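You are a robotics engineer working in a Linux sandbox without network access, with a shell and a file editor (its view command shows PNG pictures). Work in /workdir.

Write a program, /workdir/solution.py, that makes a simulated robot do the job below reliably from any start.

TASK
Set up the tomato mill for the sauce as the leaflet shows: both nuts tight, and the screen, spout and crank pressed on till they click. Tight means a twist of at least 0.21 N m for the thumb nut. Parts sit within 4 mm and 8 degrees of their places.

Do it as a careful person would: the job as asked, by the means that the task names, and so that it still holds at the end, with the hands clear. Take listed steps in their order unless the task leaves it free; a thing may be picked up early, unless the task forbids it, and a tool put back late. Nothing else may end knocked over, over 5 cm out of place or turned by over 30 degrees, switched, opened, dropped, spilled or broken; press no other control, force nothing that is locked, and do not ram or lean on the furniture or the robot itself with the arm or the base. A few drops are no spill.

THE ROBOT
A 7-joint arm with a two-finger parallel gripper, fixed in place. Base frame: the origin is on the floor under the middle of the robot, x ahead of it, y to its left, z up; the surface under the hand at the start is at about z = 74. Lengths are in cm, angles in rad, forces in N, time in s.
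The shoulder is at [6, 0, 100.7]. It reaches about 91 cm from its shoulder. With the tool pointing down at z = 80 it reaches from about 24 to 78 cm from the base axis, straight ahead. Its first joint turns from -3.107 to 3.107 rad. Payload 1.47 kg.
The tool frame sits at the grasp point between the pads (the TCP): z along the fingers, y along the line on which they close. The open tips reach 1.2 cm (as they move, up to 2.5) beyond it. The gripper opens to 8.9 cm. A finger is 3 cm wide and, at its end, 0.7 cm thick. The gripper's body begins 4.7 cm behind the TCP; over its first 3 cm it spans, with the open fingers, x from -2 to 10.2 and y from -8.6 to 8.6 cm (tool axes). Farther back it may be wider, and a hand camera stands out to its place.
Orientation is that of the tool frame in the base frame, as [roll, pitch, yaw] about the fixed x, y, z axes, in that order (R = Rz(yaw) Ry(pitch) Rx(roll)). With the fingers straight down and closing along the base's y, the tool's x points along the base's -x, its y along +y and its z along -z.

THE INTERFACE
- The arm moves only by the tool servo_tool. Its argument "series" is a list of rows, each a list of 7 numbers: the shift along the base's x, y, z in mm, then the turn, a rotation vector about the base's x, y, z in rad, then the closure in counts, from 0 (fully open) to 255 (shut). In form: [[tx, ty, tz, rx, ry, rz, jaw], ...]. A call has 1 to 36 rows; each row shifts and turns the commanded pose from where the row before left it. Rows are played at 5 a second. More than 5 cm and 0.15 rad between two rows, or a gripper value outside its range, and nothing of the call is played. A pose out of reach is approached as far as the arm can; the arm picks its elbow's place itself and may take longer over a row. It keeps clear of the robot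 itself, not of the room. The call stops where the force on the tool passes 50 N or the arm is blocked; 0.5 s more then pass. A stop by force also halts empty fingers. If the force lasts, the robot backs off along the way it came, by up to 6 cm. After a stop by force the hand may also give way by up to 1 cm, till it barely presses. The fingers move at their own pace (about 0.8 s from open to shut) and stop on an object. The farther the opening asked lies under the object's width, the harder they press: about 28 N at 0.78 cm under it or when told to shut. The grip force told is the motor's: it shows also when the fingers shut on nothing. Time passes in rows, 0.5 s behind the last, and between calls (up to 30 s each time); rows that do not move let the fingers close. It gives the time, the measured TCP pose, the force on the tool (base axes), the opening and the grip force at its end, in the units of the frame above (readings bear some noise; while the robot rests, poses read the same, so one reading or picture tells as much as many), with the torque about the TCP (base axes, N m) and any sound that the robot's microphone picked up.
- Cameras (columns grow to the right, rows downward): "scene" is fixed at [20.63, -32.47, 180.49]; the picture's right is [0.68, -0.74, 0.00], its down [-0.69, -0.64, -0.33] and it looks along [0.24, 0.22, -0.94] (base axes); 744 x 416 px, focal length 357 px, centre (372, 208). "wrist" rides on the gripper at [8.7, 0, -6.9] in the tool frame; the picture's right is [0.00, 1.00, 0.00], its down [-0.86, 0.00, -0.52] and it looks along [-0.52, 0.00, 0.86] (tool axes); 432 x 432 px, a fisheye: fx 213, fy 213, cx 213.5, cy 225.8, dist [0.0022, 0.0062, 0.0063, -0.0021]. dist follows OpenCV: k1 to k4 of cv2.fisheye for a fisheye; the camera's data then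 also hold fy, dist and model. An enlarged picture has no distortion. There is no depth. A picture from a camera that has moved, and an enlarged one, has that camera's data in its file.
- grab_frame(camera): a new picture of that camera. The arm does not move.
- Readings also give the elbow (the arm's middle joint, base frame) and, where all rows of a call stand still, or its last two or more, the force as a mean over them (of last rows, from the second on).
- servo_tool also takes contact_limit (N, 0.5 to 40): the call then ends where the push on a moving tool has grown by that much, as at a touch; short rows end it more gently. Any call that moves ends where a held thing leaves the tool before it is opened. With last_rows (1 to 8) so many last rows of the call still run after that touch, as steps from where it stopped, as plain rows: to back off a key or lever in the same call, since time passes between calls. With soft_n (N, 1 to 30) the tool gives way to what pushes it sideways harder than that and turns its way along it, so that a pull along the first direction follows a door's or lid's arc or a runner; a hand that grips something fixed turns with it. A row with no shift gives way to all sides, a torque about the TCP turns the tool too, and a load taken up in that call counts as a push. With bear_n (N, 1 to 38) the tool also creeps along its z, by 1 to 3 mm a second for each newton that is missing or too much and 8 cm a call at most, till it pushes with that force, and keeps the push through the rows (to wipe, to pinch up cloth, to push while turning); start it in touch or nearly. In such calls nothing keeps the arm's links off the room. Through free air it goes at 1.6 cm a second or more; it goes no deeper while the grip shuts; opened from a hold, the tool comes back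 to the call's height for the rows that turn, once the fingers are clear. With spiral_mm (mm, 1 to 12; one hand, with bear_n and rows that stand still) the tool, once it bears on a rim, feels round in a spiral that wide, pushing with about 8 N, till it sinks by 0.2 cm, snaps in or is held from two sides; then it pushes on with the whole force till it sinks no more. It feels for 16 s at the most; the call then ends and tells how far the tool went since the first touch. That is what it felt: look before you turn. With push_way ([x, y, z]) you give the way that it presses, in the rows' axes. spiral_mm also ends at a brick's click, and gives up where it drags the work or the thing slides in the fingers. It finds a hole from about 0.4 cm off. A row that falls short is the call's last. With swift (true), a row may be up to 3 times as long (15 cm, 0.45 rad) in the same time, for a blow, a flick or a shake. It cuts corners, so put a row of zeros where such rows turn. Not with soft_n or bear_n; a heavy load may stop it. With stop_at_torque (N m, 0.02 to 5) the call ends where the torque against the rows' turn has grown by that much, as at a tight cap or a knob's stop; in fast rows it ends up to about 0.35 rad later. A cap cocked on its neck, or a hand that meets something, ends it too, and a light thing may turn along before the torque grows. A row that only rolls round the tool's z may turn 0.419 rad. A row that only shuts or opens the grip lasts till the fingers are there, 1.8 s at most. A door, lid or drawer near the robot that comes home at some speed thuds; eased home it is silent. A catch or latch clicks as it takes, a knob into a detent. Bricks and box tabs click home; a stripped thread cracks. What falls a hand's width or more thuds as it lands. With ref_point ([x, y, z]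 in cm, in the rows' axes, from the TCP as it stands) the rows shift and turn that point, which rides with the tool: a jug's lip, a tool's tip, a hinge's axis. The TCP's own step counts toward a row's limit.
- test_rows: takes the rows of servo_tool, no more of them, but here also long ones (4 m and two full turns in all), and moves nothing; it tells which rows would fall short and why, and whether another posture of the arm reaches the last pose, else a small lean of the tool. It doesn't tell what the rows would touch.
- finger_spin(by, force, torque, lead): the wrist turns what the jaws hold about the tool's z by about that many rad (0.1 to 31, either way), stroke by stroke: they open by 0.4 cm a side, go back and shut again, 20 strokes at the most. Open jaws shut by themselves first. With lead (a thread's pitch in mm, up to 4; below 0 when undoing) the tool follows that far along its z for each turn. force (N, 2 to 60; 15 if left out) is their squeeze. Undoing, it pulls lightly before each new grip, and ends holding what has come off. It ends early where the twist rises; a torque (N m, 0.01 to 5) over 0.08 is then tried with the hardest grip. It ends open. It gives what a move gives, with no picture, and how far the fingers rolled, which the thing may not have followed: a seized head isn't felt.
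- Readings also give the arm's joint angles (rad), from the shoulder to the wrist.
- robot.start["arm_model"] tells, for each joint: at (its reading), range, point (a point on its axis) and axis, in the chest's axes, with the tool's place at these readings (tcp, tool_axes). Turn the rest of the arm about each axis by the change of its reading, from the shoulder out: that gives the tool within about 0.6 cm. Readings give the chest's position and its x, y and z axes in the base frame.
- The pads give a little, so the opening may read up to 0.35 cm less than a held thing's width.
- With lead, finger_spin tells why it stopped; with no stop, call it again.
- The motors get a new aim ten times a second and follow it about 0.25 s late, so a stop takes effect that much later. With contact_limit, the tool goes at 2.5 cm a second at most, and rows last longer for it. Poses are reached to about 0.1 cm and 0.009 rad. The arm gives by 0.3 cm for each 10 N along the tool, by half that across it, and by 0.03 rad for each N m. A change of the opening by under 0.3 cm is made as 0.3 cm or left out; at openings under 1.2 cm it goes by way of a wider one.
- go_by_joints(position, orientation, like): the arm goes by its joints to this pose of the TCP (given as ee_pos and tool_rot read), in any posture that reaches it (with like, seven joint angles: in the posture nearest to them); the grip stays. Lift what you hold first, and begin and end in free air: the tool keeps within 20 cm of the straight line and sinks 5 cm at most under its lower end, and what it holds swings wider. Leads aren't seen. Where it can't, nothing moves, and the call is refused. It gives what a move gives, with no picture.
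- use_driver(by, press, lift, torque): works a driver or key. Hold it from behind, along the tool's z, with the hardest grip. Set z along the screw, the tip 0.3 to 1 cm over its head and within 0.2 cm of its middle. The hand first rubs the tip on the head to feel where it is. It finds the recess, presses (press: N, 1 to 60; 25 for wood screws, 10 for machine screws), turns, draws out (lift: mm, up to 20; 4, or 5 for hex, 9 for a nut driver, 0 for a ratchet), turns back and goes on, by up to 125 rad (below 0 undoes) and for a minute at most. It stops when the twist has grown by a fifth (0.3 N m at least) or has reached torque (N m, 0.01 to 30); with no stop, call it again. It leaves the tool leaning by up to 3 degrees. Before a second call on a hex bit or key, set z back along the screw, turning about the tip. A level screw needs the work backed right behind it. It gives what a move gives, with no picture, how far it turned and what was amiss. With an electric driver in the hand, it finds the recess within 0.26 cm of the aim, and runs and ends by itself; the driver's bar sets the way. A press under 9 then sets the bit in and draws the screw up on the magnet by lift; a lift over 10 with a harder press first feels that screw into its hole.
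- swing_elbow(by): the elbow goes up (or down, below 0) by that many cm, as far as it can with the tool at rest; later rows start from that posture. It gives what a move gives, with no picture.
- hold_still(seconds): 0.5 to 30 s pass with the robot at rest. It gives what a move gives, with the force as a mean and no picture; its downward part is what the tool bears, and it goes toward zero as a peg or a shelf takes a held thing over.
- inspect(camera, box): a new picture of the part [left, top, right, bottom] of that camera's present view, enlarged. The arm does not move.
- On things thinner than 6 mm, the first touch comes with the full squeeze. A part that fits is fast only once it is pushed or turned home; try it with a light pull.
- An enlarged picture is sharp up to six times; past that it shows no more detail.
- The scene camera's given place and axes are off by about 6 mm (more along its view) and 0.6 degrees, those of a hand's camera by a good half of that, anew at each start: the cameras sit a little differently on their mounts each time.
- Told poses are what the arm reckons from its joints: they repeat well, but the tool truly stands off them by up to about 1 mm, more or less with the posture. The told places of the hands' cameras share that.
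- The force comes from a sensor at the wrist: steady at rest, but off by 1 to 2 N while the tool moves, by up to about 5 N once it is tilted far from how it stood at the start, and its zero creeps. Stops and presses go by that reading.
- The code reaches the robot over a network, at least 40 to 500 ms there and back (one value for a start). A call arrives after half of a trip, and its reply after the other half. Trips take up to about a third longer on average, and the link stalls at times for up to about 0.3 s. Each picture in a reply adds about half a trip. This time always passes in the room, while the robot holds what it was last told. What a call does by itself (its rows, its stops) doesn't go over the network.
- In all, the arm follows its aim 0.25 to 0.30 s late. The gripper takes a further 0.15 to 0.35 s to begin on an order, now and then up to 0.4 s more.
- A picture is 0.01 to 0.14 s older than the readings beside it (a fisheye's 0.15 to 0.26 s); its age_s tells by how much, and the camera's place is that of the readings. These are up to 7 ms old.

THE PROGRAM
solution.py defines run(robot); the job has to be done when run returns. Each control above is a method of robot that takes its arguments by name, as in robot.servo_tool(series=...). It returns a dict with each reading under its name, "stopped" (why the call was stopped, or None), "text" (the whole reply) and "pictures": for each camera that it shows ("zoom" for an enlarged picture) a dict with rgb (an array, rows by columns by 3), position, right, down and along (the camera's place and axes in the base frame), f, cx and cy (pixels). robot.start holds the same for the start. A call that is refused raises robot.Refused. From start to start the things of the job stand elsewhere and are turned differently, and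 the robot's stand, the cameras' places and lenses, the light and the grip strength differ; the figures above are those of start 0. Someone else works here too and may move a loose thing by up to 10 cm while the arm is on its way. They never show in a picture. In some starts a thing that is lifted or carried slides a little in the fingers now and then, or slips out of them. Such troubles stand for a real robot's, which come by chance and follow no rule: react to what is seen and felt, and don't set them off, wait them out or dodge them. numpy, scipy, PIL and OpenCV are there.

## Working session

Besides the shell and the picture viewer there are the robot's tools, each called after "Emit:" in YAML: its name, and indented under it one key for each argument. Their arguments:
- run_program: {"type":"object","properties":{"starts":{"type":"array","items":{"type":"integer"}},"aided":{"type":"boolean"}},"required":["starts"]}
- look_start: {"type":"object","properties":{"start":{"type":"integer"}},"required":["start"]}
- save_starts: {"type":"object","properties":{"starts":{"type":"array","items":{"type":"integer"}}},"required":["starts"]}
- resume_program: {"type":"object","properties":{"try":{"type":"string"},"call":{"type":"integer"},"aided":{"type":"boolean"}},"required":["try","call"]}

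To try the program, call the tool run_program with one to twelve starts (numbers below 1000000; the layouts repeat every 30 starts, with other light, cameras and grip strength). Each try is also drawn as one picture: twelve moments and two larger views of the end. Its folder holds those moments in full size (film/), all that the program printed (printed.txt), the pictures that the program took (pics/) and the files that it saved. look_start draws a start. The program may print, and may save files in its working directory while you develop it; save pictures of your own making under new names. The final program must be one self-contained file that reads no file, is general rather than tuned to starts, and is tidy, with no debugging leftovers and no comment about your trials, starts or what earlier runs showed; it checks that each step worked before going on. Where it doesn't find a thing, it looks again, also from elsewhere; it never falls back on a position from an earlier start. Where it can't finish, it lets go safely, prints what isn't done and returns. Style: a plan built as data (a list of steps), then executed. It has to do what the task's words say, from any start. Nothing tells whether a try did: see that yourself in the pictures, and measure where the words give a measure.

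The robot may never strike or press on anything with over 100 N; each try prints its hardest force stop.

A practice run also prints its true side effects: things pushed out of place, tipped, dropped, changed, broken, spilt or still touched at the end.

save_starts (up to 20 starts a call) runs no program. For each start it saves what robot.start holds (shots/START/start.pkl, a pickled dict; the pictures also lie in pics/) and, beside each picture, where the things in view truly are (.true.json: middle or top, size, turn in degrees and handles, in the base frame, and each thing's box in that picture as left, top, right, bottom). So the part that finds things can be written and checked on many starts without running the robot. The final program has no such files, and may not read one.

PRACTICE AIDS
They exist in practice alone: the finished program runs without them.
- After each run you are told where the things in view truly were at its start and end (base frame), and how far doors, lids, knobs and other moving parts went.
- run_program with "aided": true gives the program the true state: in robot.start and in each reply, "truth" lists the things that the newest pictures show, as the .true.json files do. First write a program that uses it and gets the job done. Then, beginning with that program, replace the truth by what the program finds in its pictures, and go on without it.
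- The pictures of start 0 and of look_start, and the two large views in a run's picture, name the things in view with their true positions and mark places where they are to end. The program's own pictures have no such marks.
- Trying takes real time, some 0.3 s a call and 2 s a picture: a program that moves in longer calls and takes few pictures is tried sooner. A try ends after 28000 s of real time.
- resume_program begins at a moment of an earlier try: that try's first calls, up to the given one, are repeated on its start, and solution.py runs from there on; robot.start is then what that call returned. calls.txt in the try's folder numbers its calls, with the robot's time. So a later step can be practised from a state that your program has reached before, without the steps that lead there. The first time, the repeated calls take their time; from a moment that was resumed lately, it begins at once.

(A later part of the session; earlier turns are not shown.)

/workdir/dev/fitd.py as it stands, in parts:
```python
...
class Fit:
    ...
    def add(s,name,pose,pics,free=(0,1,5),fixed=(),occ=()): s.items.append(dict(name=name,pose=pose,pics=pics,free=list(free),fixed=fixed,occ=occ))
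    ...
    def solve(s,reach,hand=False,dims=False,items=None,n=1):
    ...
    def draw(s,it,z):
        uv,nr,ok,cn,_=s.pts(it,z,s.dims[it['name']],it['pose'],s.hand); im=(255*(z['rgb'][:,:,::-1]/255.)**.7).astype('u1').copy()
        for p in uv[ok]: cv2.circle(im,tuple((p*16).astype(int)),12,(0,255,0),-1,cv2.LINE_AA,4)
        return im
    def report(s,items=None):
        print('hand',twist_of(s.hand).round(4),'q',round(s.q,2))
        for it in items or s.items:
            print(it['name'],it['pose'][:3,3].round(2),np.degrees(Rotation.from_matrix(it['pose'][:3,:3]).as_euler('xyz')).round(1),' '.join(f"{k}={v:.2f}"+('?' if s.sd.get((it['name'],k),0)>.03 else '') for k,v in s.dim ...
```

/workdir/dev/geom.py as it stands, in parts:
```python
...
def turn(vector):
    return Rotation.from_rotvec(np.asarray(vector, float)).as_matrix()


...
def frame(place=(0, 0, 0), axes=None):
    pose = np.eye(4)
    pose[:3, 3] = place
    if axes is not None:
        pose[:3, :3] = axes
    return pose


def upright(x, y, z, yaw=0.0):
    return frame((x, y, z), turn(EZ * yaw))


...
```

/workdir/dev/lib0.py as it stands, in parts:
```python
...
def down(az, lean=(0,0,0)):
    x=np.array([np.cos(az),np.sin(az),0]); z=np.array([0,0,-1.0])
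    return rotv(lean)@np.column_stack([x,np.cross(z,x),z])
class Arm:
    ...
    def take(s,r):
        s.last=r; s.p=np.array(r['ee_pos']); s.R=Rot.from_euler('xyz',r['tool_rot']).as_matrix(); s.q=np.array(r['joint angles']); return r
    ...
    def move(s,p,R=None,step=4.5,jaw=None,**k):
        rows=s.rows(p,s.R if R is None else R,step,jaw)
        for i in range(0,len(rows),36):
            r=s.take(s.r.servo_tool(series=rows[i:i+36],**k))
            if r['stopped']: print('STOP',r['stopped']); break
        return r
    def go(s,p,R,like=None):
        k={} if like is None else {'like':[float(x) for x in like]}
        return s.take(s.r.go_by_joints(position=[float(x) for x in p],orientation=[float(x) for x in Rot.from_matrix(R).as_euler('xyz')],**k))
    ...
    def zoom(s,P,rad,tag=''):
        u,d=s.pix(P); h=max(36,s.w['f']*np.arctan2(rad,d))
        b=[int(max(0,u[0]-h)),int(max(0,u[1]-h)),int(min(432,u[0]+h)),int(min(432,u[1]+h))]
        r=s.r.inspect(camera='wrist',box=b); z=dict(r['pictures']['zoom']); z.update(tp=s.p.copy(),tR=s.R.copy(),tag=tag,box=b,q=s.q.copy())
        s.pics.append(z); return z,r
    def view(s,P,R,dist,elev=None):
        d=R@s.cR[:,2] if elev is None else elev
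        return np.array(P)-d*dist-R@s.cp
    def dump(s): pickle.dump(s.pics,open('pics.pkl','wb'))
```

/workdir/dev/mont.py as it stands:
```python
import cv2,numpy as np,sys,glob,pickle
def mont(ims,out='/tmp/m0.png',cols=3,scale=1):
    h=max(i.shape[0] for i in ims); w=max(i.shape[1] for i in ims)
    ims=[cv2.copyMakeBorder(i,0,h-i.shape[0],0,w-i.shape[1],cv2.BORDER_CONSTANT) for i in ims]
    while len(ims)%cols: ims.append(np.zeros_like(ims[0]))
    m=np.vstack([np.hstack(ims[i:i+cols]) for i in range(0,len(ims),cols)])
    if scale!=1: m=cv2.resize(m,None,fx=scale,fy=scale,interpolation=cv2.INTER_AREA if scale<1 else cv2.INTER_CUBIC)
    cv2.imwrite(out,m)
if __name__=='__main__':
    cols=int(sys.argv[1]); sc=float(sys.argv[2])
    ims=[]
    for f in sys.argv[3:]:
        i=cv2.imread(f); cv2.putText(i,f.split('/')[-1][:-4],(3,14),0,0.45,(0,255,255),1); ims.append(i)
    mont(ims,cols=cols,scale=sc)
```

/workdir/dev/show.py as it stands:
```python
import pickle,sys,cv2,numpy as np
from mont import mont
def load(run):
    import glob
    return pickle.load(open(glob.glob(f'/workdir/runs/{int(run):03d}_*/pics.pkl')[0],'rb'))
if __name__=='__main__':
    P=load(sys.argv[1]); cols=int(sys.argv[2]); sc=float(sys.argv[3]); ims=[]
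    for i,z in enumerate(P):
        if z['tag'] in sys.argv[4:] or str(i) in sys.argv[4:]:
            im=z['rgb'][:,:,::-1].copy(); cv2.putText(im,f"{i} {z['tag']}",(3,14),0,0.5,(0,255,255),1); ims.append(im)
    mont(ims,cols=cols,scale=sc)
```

View /tmp/m0.png

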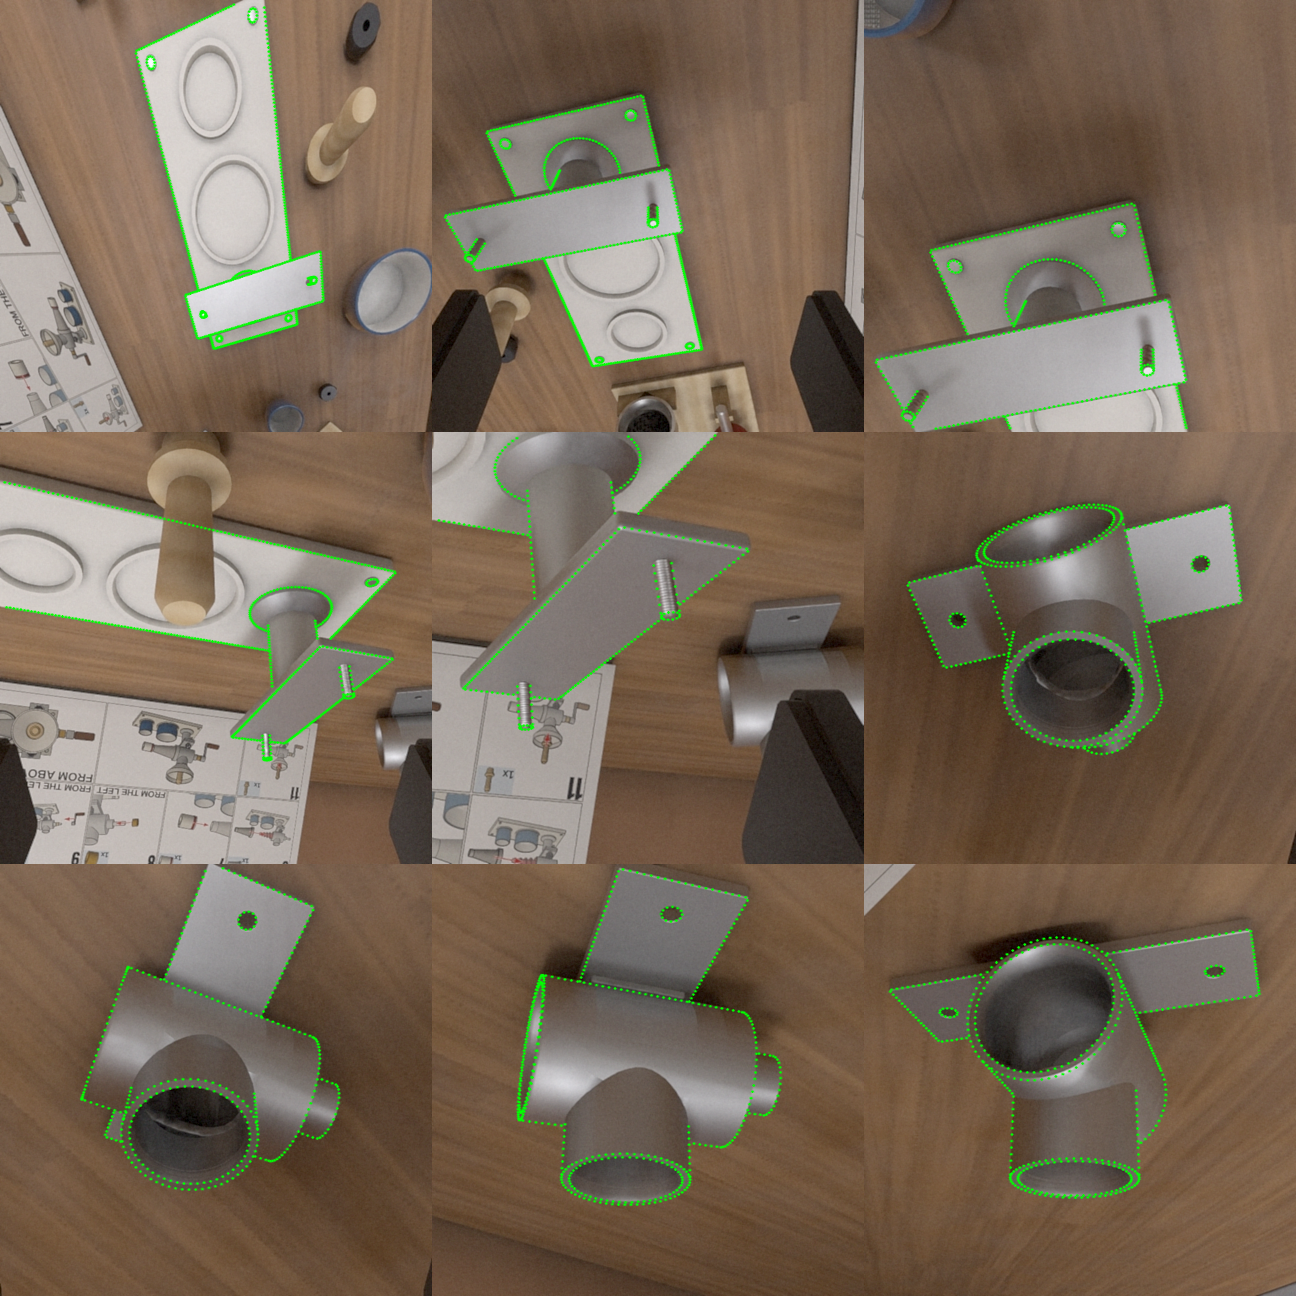

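```bash
cd /workdir/dev; cat > f2.py <<'E'
from fitd import *
P=load(4);Q=load(5);r=np.radians
F=pickle.load(open('F1.pkl','rb')); tg=lambda *t:[z for z in Q if z['tag'] in t]
F.dims['base'].update(bx=8.8,bi=4.2,bo=4.65,cx=18.2,ci=2.55,co=3.,rh=1.65)
def ax(c,yaw,off): return upright(*c,r(yaw))@frame((off,0,0))
F.add('worm',ax((70.4,-31.2,79),-73,-5),tg('worm','rack'),free=(0,1,2,4,5),fixed=('m',))
F.add('screen',ax((60.8,-29.2,79.05),-73,-6.2),tg('screen','rack'),free=(0,1,2,4,5))
F.add('spout',ax((64.4,-40.6,79),-73,-2.1),tg('spout'),free=(0,1,2,5))
F.add('bush',ax((38.6,28.5,77),-37,0),tg('bush'),free=(0,1,2,5))
cr=upright(31.8,33.7,77.1,r(-37))@frame((0,0,0),turn(EX*r(-90)))@frame((3.8,0,3.45))
F.add('crank',cr,tg('crank','hub','bush'),free=(0,1,2,3,4))
F.add('bowl',upright(35.5,4.4,74),tg('bowl')+[P[0],P[1],P[6]],free=(0,1))
F.add('cup',upright(46.3,21.4,74),tg('cup'),free=(0,1))
F.add('hopper',upright(48.6,-42,74),tg('hopper'),free=(0,1),fixed=('H',))
F.add('pusher',upright(45.5,-8.2,74),tg('pusher','base'),free=(0,1))
F.add('nut',upright(39.3,17.8,74),tg('nut')[:3],free=(0,1))
F.add('rest',upright(33.7,32.2,74,r(-37)),tg('crank'))
F.add('rack',upright(66.2,-33,74,r(-73)),tg('rack'))
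I=F.items[2:]
F.solve(.4,items=I,n=1); F.solve(.35,dims=True,items=I,n=3);F.solve(.2,dims=True,n=2);F.solve(.1,hand=True,dims=True,n=3); F.report()
pickle.dump(F,open('F2.pkl','wb'))
N={it['name']:it for it in F.items}
mont([F.draw(N[n],z) for n,z in [('base',P[5]),('worm',Q[50]),('worm',Q[54]),('screen',Q[48]),('screen',Q[56]),('spout',Q[49]),('bush',Q[26]),('crank',Q[19]),('crank',Q[28]),('bowl',Q[38]),('cup',Q[35]),('hopper',Q[42]),('pusher',Q[12]),('pusher',Q[39]),('nut',Q[36]),('rack',Q[47])]],cols=4,scale=.85)
E
time python3 f2.py
```

```text
hand [ 1.759e-01  5.390e-02 -3.106e-01  5.500e-03 -3.400e-03 -2.000e-04] q 0.77
base [52.87  4.96 74.  ] [  0.    0.  -74.7] x0=-4.98 x1=22.75 w=6.17 h=1.19 tx=2.29 ty=7.29 top=9.00 fr=3.05 cr=1.73 sy=5.80 sr=0.28 st=10.97 sx0=-3.81 sx1=21.59 scy=5.00 scr=0.38 sch=1.49 bx=8.68 bi=4.28 bo=4.65 cx=18.28 ci=2.52 co=2.95 rh=1.22
housing [62.7  31.92 77.44] [  0.    0.  -45.4] H=3.50 f0=-2.38 f1=2.38 fy=7.39 ft=0.57 hx=-0.01 hy=5.81 hr=0.38 b0=-6.21 sr=0.70? br=1.29 x0=-4.41 R=2.89 x1=4.00 mi=2.60 to=2.40 tt=5.20 ti=2.11
worm [ 68.83 -26.4   78.91] [ -0.   -0.1 -72. ] s0=-6.51 sr=0.48 R=2.32 c0=1.24 m=6.00 c1=1.55 L=16.37 c2=0.72
screen [ 58.95 -23.11  79.11] [  0.    0.7 -72.6] cl=1.61 ri=3.07 R=3.40 c0=2.77 n0=10.80 c1=1.40 nr=1.38 L=12.40 ni=1.08
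spout [ 63.76 -38.47  78.97] [  0.    0.  -72.6] ri=1.80 R=1.81 r0=0.30 r1=0.90 L=4.20
bush [38.54 28.62 76.93] [  0.    0.  -37.3] L=1.49 ri=0.58? ch=0.74 R=1.10
crank [36.8  34.31 77.05] [-89.2  -0.  -37.1] ch=0.73 R=1.20 L=2.00 a0=-1.80 a1=-1.36 aw=0.70 al=7.47 arm=7.00 h1=0.80 hr=1.10 he=-7.60
bowl [35.36  4.57 74.  ] [0. 0. 0.] f=4.01 k=0.76? dr=1.28? R=4.50 H=4.92 ri=4.20
cup [46.28 21.53 74.  ] [0. 0. 0.] f=2.28 k=1.10? dr=0.24 R=2.80 H=4.97 ri=2.80
hopper [ 48.61 -41.84  74.  ] [0. 0. 0.] bi=1.68 nr=2.00? n=2.00? k=5.55 R=6.01 H=7.40 ri=5.64 fl=1.80 fr=1.69
pusher [45.47 -8.09 74.  ] [0. 0. 0.] f=1.43 c0=2.38 R=2.09 c1=3.00 g=1.18 H=10.85 t=0.90
nut [39.26 17.91 74.  ] [0. 0. 0.] f=1.00? R=1.35 H=1.98 t=1.20 b=0.33
rest [33.58 32.35 74.  ] [  0.   0. -37.] x=8.48 y=4.98 h=0.65
rack [ 66.16 -32.9   74.  ] [  0.    0.  -72.6] x=12.51 y=7.95 h=0.65
real	0m17.347s
user	0m19.326s
sys	0m0.767s
```

View /tmp/m0.png

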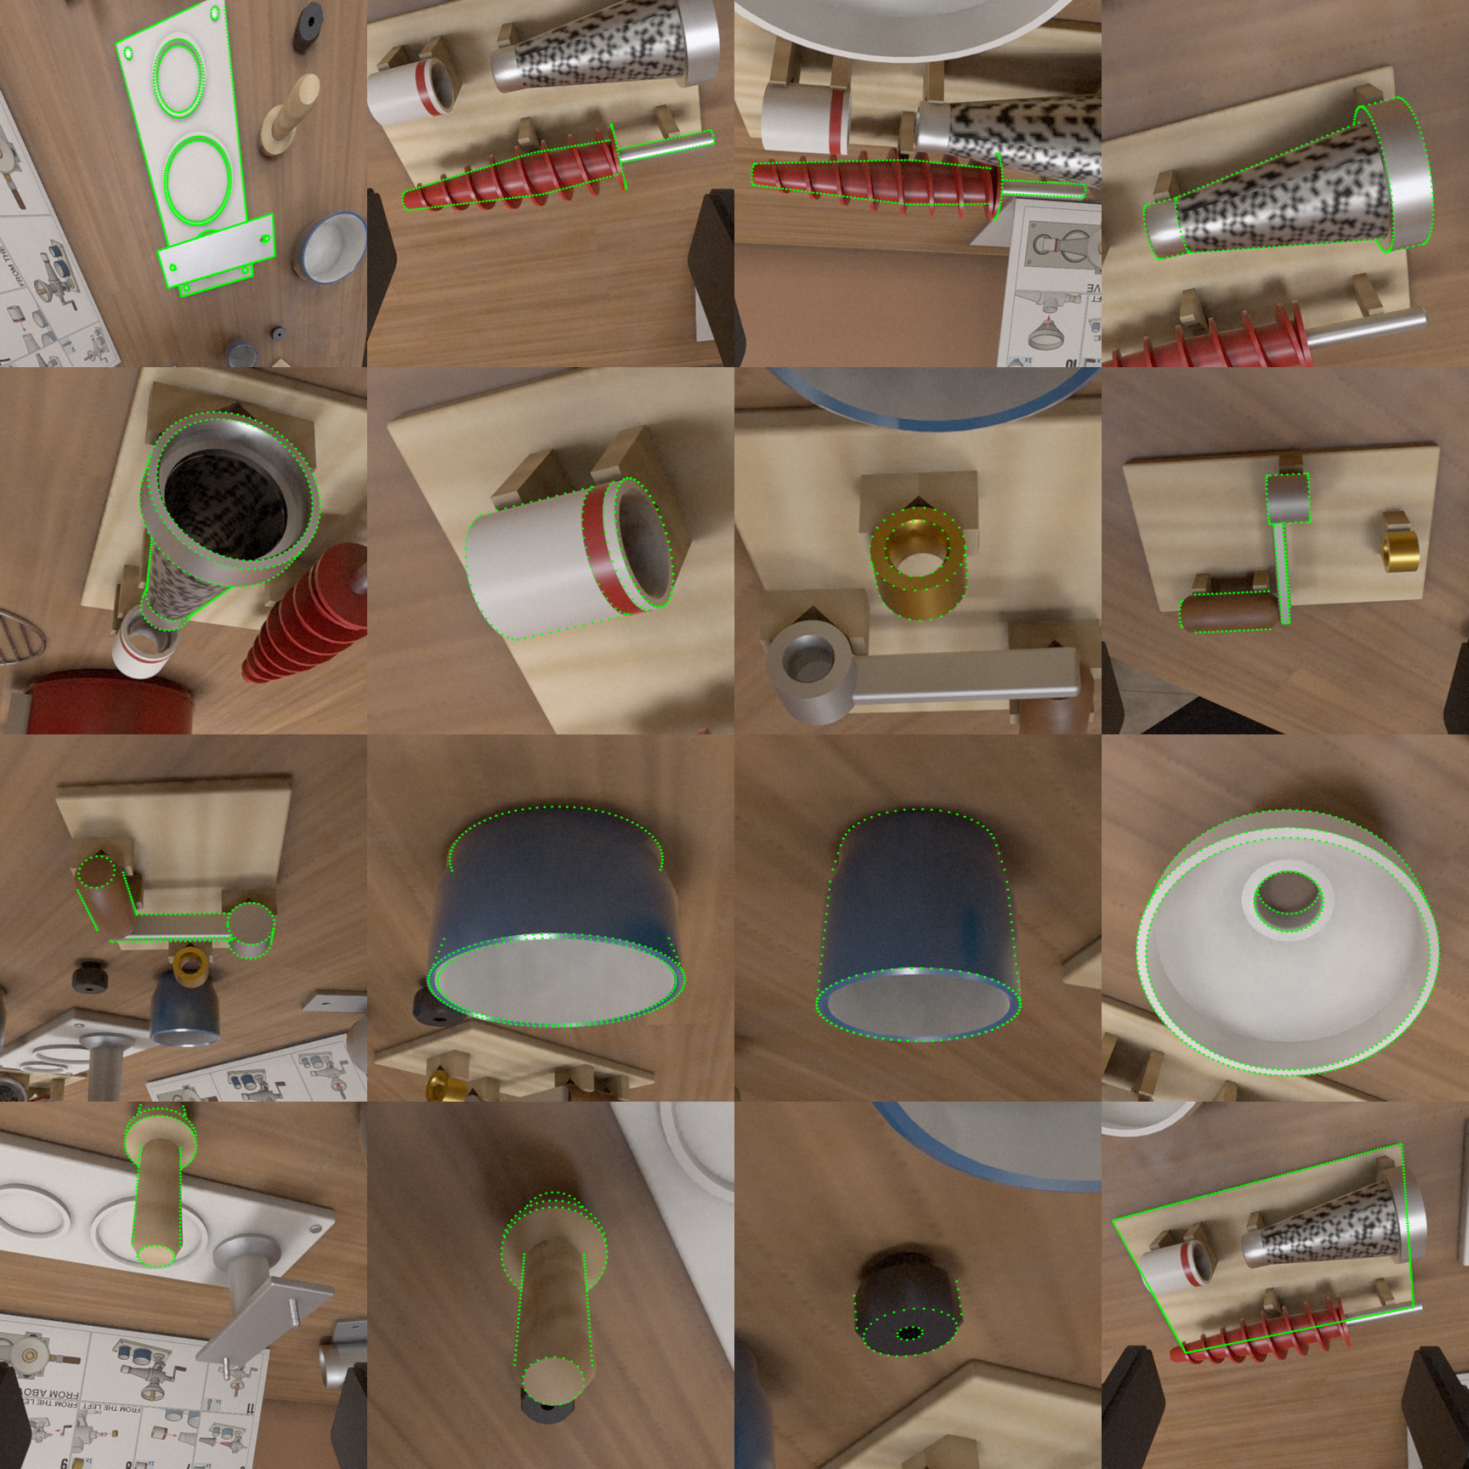

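```bash
cd /workdir/dev
cat > e3.py <<'E'
def run(robot):
    a=Arm(robot); np.set_printoptions(precision=3,suppress=True,linewidth=150)
    t0=time.time()
    def rep(tag,r): print(tag,'t',r['time_s'],'real %.1f'%(time.time()-t0),a.p,r['tool_rot'],a.q,r['stopped'],'w',r['gripper_width'],r['force'])
    R=down(np.pi/2); p=np.array([45,-5,100.])
    rep('go',a.go(p,R,like=[-.1,0,0,1.5,0,1.5,-1.6])); print(a.last['text'])
    for d in [(0.05,0,0),(0.05,0,0),(0.05,0,0),(0,0,0),(0,0,0),(0,0.1,0),(0,-.1,0),(0,0,.1),(0,0,-.1),(3,0,0),(0,0,0),(-3,0,0),(0,0,0)]:
        rep(str(d),a.take(robot.servo_tool(series=[[d[0]*10,d[1]*10,d[2]*10,0,0,0,0]])))
    for w in [(0,0,.004),(0,0,.004),(0,0,-.008),(.004,0,0),(-.004,0,0)]:
        rep(str(w),a.take(robot.servo_tool(series=[[0,0,0,*w,0]])))
    for j in [0,40,80,120,160,200,230,255,160]:
        r=a.take(robot.servo_tool(series=[[0,0,0,0,0,0,j]])); print(j,r['time_s'],r['gripper_width'],r['grasp_force'])
        a.zoom(a.p,6.5,'fing'); a.pics[-1]['w']=r['gripper_width']
    a.jaw=160
    r=a.take(robot.finger_spin(by=3.0)); rep('spin',r); print(r['text'])
    s=robot.start['pictures']['scene']
    def sz(P,rad):
        d=P-s['position']; u=s['cx']+s['f']*d@s['right']/(d@s['along']); v=s['cy']+s['f']*d@s['down']/(d@s['along']); h=rad*s['f']/(d@s['along'])
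        z=dict(robot.inspect(camera='scene',box=[int(u-h*1.7),int(v-h),int(u+h*1.7),int(v+h)])['pictures']['zoom']); z.update(tp=a.p.copy(),tR=a.R.copy(),tag='grip',w=a.last['gripper_width']); a.pics.append(z)
    for x in ([0,0,1],[0,1,0]):
        x=np.array(x,float); z=np.array([1,0,0.]); R=np.column_stack([x,np.cross(z,x),z])
        rep('go',a.go([62,-10,125],R)); a.take(robot.servo_tool(series=[[0,0,0,0,0,0,160]])); sz(a.p-8*z+2*x,13)
        a.take(robot.servo_tool(series=[[0,0,0,0,0,0,0]])); sz(a.p-8*z+2*x,13)
    a.jaw=0
    rep('go',a.go([45,-5,105],down(np.pi/2),like=[-.1,0,0,1.5,0,1.5,-1.6]))
    B=upright_=np.array([52.87,4.96,75.4]); u=np.array([np.cos(np.radians(-74.7)),np.sin(np.radians(-74.7)),0])
    for az in (-1.3,0,1.84):
        R=down(az); a.move(a.view(B+u*13,R,27),R); a.zoom(B+u*8.7,5.5,'ring'); a.zoom(B+u*18.3,4,'ring')
    W=np.array([70.3,-31,79.])
    for az,ti in((1.9,0),(1.2,0)):
        R=down(az); a.move(a.view(W-[6,0,0],R,24),R)
        for k in(-7,0,7): a.zoom(W+u*k,5,'worm')
    a.dump()
E
cat lib0.py e3.py > ../solution.py
```

```text
(no output)
```

Emit:
run_program:
  starts: [0]

```text
start 0: the program ran to its end; ended at 82 s after 66 calls; force stops 0; side effects: none; picture: runs/006_start0/film.png
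truly, at the start (base frame, cm): mill housing middle [62.0, 32.5, 78.3], turned -45.0 degrees; mill worm middle [70.4, -31.2, 79.0], turned -20.0 degrees; spacer bush middle [38.6, 28.5, 77.0], turned -49.0 degrees; hopper middle [48.6, -42.0, 77.7], turned -75.0 degrees; tomato pusher middle [45.5, -8.2, 79.4], turned -68.0 degrees; pulp bowl middle [35.5, 4.4, 76.5], turned 66.0 degrees; skin cup middle [46.3, 21.4, 76.5], turned -98.0 degrees; thumb nut middle [43.5, -16.5, 75.0], turned -101.0 degrees; thumb nut middle [39.3, 17.8, 75.0], turned 63.0 degrees; cone screen middle [60.8, -29.2, 79.1], turned 81.0 degrees; skin spout middle [64.4, -40.6, 79.0], turned 96.0 degrees; mill crank middle [31.8, 33.7, 77.1], turned 53.0 degrees; crank rest middle [33.7, 32.2, 75.2], turned -37.0 degrees
truly, at the end (base frame, cm): mill housing middle [62.0, 32.5, 78.3], turned -45.0 degrees; mill worm middle [70.4, -31.2, 79.0], turned -20.0 degrees; spacer bush middle [38.6, 28.5, 77.0], turned -49.0 degrees; hopper middle [48.6, -42.0, 77.7], turned -75.0 degrees; tomato pusher middle [45.5, -8.2, 79.4], turned -68.0 degrees; pulp bowl middle [35.5, 4.4, 76.5], turned 66.0 degrees; skin cup middle [46.3, 21.4, 76.5], turned -98.0 degrees; thumb nut middle [43.5, -16.5, 75.0], turned -101.0 degrees; cone screen middle [60.8, -29.2, 79.1], turned 81.0 degrees; skin spout middle [64.4, -40.6, 79.0], turned 96.0 degrees; mill crank middle [31.8, 33.7, 77.1], turned 53.0 degrees; drying rack middle [66.2, -33.0, 76.3], turned -73.0 degrees; cooking grate middle [56.0, -61.2, 75.3], turned -65.0 degrees; leaflet middle [84.8, 6.1, 87.3], turned -75.0 degrees; smoker barrel middle [74.8, -69.5, 80.6], turned -75.0 degrees
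14.0 real 12.3 [45.11 -4.98 99.99] [3.142, 0.0, 1.569] [ 0.061 -0.278 -0.169  2.227 -0.049  1.187 -1.655] None w 8.88 [-0.3, 0.2, -0.3]
(0, 0, 0) t 15.0 real 13.1 [ 45.15  -5.   100.01] [-3.14, 0.0, 1.569] [ 0.061 -0.274 -0.171  2.224 -0.049  1.19  -1.655] None w 8.88 [0.1, 0.1, -0.4]
(0, 0, 0.004) t 16.1 real 14.0 [ 45.15  -5.   100.01] [-3.14, 0.0, 1.569] [ 0.061 -0.274 -0.171  2.224 -0.049  1.19  -1.655] None w 8.88 [0.0, 0.3, -0.2]
(0, 0, 0.004) t 17.0 real 15.3 [ 45.15  -5.   100.01] [-3.14, 0.0, 1.577] [ 0.063 -0.274 -0.171  2.224 -0.051  1.19  -1.662] None w 8.88 [0.1, 0.2, -0.3]
(0, 0, -0.008) t 18.0 real 16.2 [ 45.15  -5.   100.01] [-3.14, 0.0, 1.569] [ 0.061 -0.274 -0.171  2.224 -0.049  1.19  -1.655] None w 8.88 [0.0, 0.2, -0.1]
(0.004, 0, 0) t 19.1 real 17.2 [ 45.15  -5.   100.01] [-3.14, 0.0, 1.569] [ 0.061 -0.274 -0.171  2.224 -0.049  1.19  -1.655] None w 8.88 [0.0, 0.1, -0.2]
(-0.004, 0, 0) t 20.1 real 18.0 [ 45.15  -5.   100.01] [-3.14, 0.0, 1.569] [ 0.061 -0.274 -0.171  2.224 -0.049  1.19  -1.655] None w 8.88 [0.2, 0.2, -0.1]
0 21.1 8.88 0.2
40 22.9 7.48 0.0
80 24.9 6.08 0.1
120 26.7 4.67 0.0
160 28.6 3.28 0.1
200 30.4 1.88 0.1
230 32.2 0.8 0.0
255 33.9 0.0 22.7
160 35.8 3.28 0.1
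spin t 39.1 real 40.5 [ 45.15  -5.   100.01] [-3.14, 0.0, 1.569] [ 0.061 -0.274 -0.171  2.224 -0.049  1.19  -1.655] the jaws are shut, and hold nothing w 0.0 [0.1, 0.1, -0.1]
time_s: 39.1
ee_pos: [45.15, -5.0, 100.01]
tool_rot: [-3.14, 0.0, 1.569]
force: [0.1, 0.1, -0.1]
mean force: [0.13, 0.18, -0.15]
torque: [-0.01, 0.01, 0.0]
gripper_width: 0.0
grasp_force: 22.4
joint angles: [0.061, -0.274, -0.171, 2.224, -0.049, 1.19, -1.655]
elbow: [3.11, -1.08, 130.31]
chest position: [0.01, -0.0, 100.7]
chest axes: [[1.0, 0.0, 0.0], [0.0, 1.0, 0.0], [0.0, 0.0, 1.0]]
fingers rolled: 0.0
strokes: 0
stopped: the jaws are shut, and hold nothing
go t 42.8 real 44.4 [ 62.03 -10.02 124.99] [-3.032, -1.571, -0.112] [-0.895 -0.382  0.614  2.122  2.332  0.431 -2.152] None w 0.0 [0.5, -0.2, -0.7]
go t 53.0 real 54.3 [ 62.02 -10.03 125.04] [1.574, 0.003, 1.567] [-0.03  -0.288 -0.119  2.049  2.484  0.232  2.178] None w 8.84 [0.3, -0.1, -0.5]
go t 62.8 real 64.8 [ 45.03  -5.06 104.99] [3.138, -0.002, 1.574] [ 0.099 -0.3   -0.197  2.105 -0.058  1.328 -1.649] None w 8.88 [0.1, 0.1, -0.1]
```

```bash
cd /workdir; cat runs/006*/printed.txt
```

```text
go t 1.9 real 1.6 [ 44.99  -5.03 100.02] [3.142, 0.002, 1.571] [ 0.058 -0.279 -0.168  2.231 -0.052  1.189 -1.655] None w 8.88 [0.1, -0.2, -0.3]
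time_s: 1.9
ee_pos: [44.99, -5.03, 100.02]
tool_rot: [3.142, 0.002, 1.571]
force: [0.1, -0.2, -0.3]
torque: [0.02, 0.01, -0.01]
gripper_width: 8.88
grasp_force: 0.1
joint angles: [0.058, -0.279, -0.168, 2.231, -0.052, 1.189, -1.655]
elbow: [2.91, -1.1, 130.3]
chest position: [0.01, -0.0, 100.7]
chest axes: [[1.0, -0.0001, 0.0], [0.0001, 1.0, 0.0], [0.0, 0.0, 1.0]]
(0.05, 0, 0) t 2.9 real 2.4 [ 45.    -5.02 100.  ] [-3.14, 0.0, 1.569] [ 0.059 -0.279 -0.169  2.231 -0.051  1.189 -1.653] None w 8.88 [0.0, 0.2, -0.3]
(0.05, 0, 0) t 3.9 real 3.2 [45.16 -5.   99.98] [-3.14, 0.0, 1.569] [ 0.059 -0.274 -0.169  2.225 -0.049  1.189 -1.655] None w 8.88 [0.2, 0.2, 0.0]
(0.05, 0, 0) t 4.9 real 4.0 [45.16 -5.   99.98] [-3.14, 0.0, 1.569] [ 0.059 -0.274 -0.169  2.225 -0.049  1.189 -1.655] None w 8.88 [0.1, 0.1, -0.2]
(0, 0, 0) t 5.9 real 4.7 [45.16 -5.   99.98] [-3.14, 0.0, 1.569] [ 0.059 -0.274 -0.169  2.225 -0.049  1.189 -1.655] None w 8.88 [0.1, 0.0, -0.1]
(0, 0, 0) t 6.9 real 5.9 [45.16 -5.   99.98] [-3.14, 0.0, 1.569] [ 0.059 -0.274 -0.169  2.225 -0.049  1.189 -1.655] None w 8.88 [0.2, 0.0, -0.2]
(0, 0.1, 0) t 7.9 real 6.7 [45.17 -4.86 99.97] [-3.14, 0.0, 1.569] [ 0.061 -0.274 -0.168  2.225 -0.049  1.189 -1.651] None w 8.88 [0.4, 0.0, -0.5]
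(0, -0.1, 0) t 8.9 real 7.6 [45.15 -5.04 99.98] [-3.14, 0.0, 1.569] [ 0.059 -0.274 -0.169  2.225 -0.049  1.189 -1.655] None w 8.88 [0.2, 0.1, -0.1]
(0, 0, 0.1) t 10.0 real 8.7 [ 45.14  -5.02 100.06] [-3.14, 0.0, 1.569] [ 0.059 -0.276 -0.169  2.224 -0.049  1.192 -1.655] None w 8.88 [0.3, 0.1, -0.2]
(0, 0, -0.1) t 11.0 real 9.5 [45.16 -5.02 99.96] [-3.14, 0.0, 1.569] [ 0.059 -0.274 -0.169  2.225 -0.049  1.189 -1.655] None w 8.88 [0.2, 0.0, -0.2]
(3, 0, 0) t 12.0 real 10.6 [ 48.15  -5.   100.01] [-3.138, 0.0, 1.569] [ 0.066 -0.171 -0.173  2.126 -0.031  1.187 -1.66 ] None w 8.88 [0.2, 0.0, 0.0]
(0, 0, 0) t 13.0 real 11.4 [ 48.11  -4.98 100.01] [-3.14, 0.0, 1.569] [ 0.066 -0.175 -0.173  2.129 -0.031  1.185 -1.66 ] None w 8.88 [0.1, 0.1, -0.1]
(-3, 0, 0) t 14.0 real 12.3 [45.11 -4.98 99.99] [3.142, 0.0, 1.569] [ 0.061 -0.278 -0.169  2.227 -0.049  1.187 -1.655] None w 8.88 [-0.3, 0.2, -0.3]
(0, 0, 0) t 15.0 real 13.1 [ 45.15  -5.   100.01] [-3.14, 0.0, 1.569] [ 0.061 -0.274 -0.171  2.224 -0.049  1.19  -1.655] None w 8.88 [0.1, 0.1, -0.4]
(0, 0, 0.004) t 16.1 real 14.0 [ 45.15  -5.   100.01] [-3.14, 0.0, 1.569] [ 0.061 -0.274 -0.171  2.224 -0.049  1.19  -1.655] None w 8.88 [0.0, 0.3, -0.2]
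(0, 0, 0.004) t 17.0 real 15.3 [ 45.15  -5.   100.01] [-3.14, 0.0, 1.577] [ 0.063 -0.274 -0.171  2.224 -0.051  1.19  -1.662] None w 8.88 [0.1, 0.2, -0.3]
(0, 0, -0.008) t 18.0 real 16.2 [ 45.15  -5.   100.01] [-3.14, 0.0, 1.569] [ 0.061 -0.274 -0.171  2.224 -0.049  1.19  -1.655] None w 8.88 [0.0, 0.2, -0.1]
(0.004, 0, 0) t 19.1 real 17.2 [ 45.15  -5.   100.01] [-3.14, 0.0, 1.569] [ 0.061 -0.274 -0.171  2.224 -0.049  1.19  -1.655] None w 8.88 [0.0, 0.1, -0.2]
(-0.004, 0, 0) t 20.1 real 18.0 [ 45.15  -5.   100.01] [-3.14, 0.0, 1.569] [ 0.061 -0.274 -0.171  2.224 -0.049  1.19  -1.655] None w 8.88 [0.2, 0.2, -0.1]
0 21.1 8.88 0.2
40 22.9 7.48 0.0
80 24.9 6.08 0.1
120 26.7 4.67 0.0
160 28.6 3.28 0.1
200 30.4 1.88 0.1
230 32.2 0.8 0.0
255 33.9 0.0 22.7
160 35.8 3.28 0.1
spin t 39.1 real 40.5 [ 45.15  -5.   100.01] [-3.14, 0.0, 1.569] [ 0.061 -0.274 -0.171  2.224 -0.049  1.19  -1.655] the jaws are shut, and hold nothing w 0.0 [0.1, 0.1, -0.1]
time_s: 39.1
ee_pos: [45.15, -5.0, 100.01]
tool_rot: [-3.14, 0.0, 1.569]
force: [0.1, 0.1, -0.1]
mean force: [0.13, 0.18, -0.15]
torque: [-0.01, 0.01, 0.0]
gripper_width: 0.0
grasp_force: 22.4
joint angles: [0.061, -0.274, -0.171, 2.224, -0.049, 1.19, -1.655]
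elbow: [3.11, -1.08, 130.31]
chest position: [0.01, -0.0, 100.7]
chest axes: [[1.0, 0.0, 0.0], [0.0, 1.0, 0.0], [0.0, 0.0, 1.0]]
fingers rolled: 0.0
strokes: 0
stopped: the jaws are shut, and hold nothing
go t 42.8 real 44.4 [ 62.03 -10.02 124.99] [-3.032, -1.571, -0.112] [-0.895 -0.382  0.614  2.122  2.332  0.431 -2.152] None w 0.0 [0.5, -0.2, -0.7]
go t 53.0 real 54.3 [ 62.02 -10.03 125.04] [1.574, 0.003, 1.567] [-0.03  -0.288 -0.119  2.049  2.484  0.232  2.178] None w 8.84 [0.3, -0.1, -0.5]
go t 62.8 real 64.8 [ 45.03  -5.06 104.99] [3.138, -0.002, 1.574] [ 0.099 -0.3   -0.197  2.105 -0.058  1.328 -1.649] None w 8.88 [0.1, 0.1, -0.1]
```

```bash
cd /workdir/dev; python3 show.py 6 2 0.9 grip; cp /tmp/m0.png /tmp/m1.png;  python3 show.py 6 4 0.8 0 2 4 7 13 14 15 16 19 20 21 22
```

```text
(no output)
```

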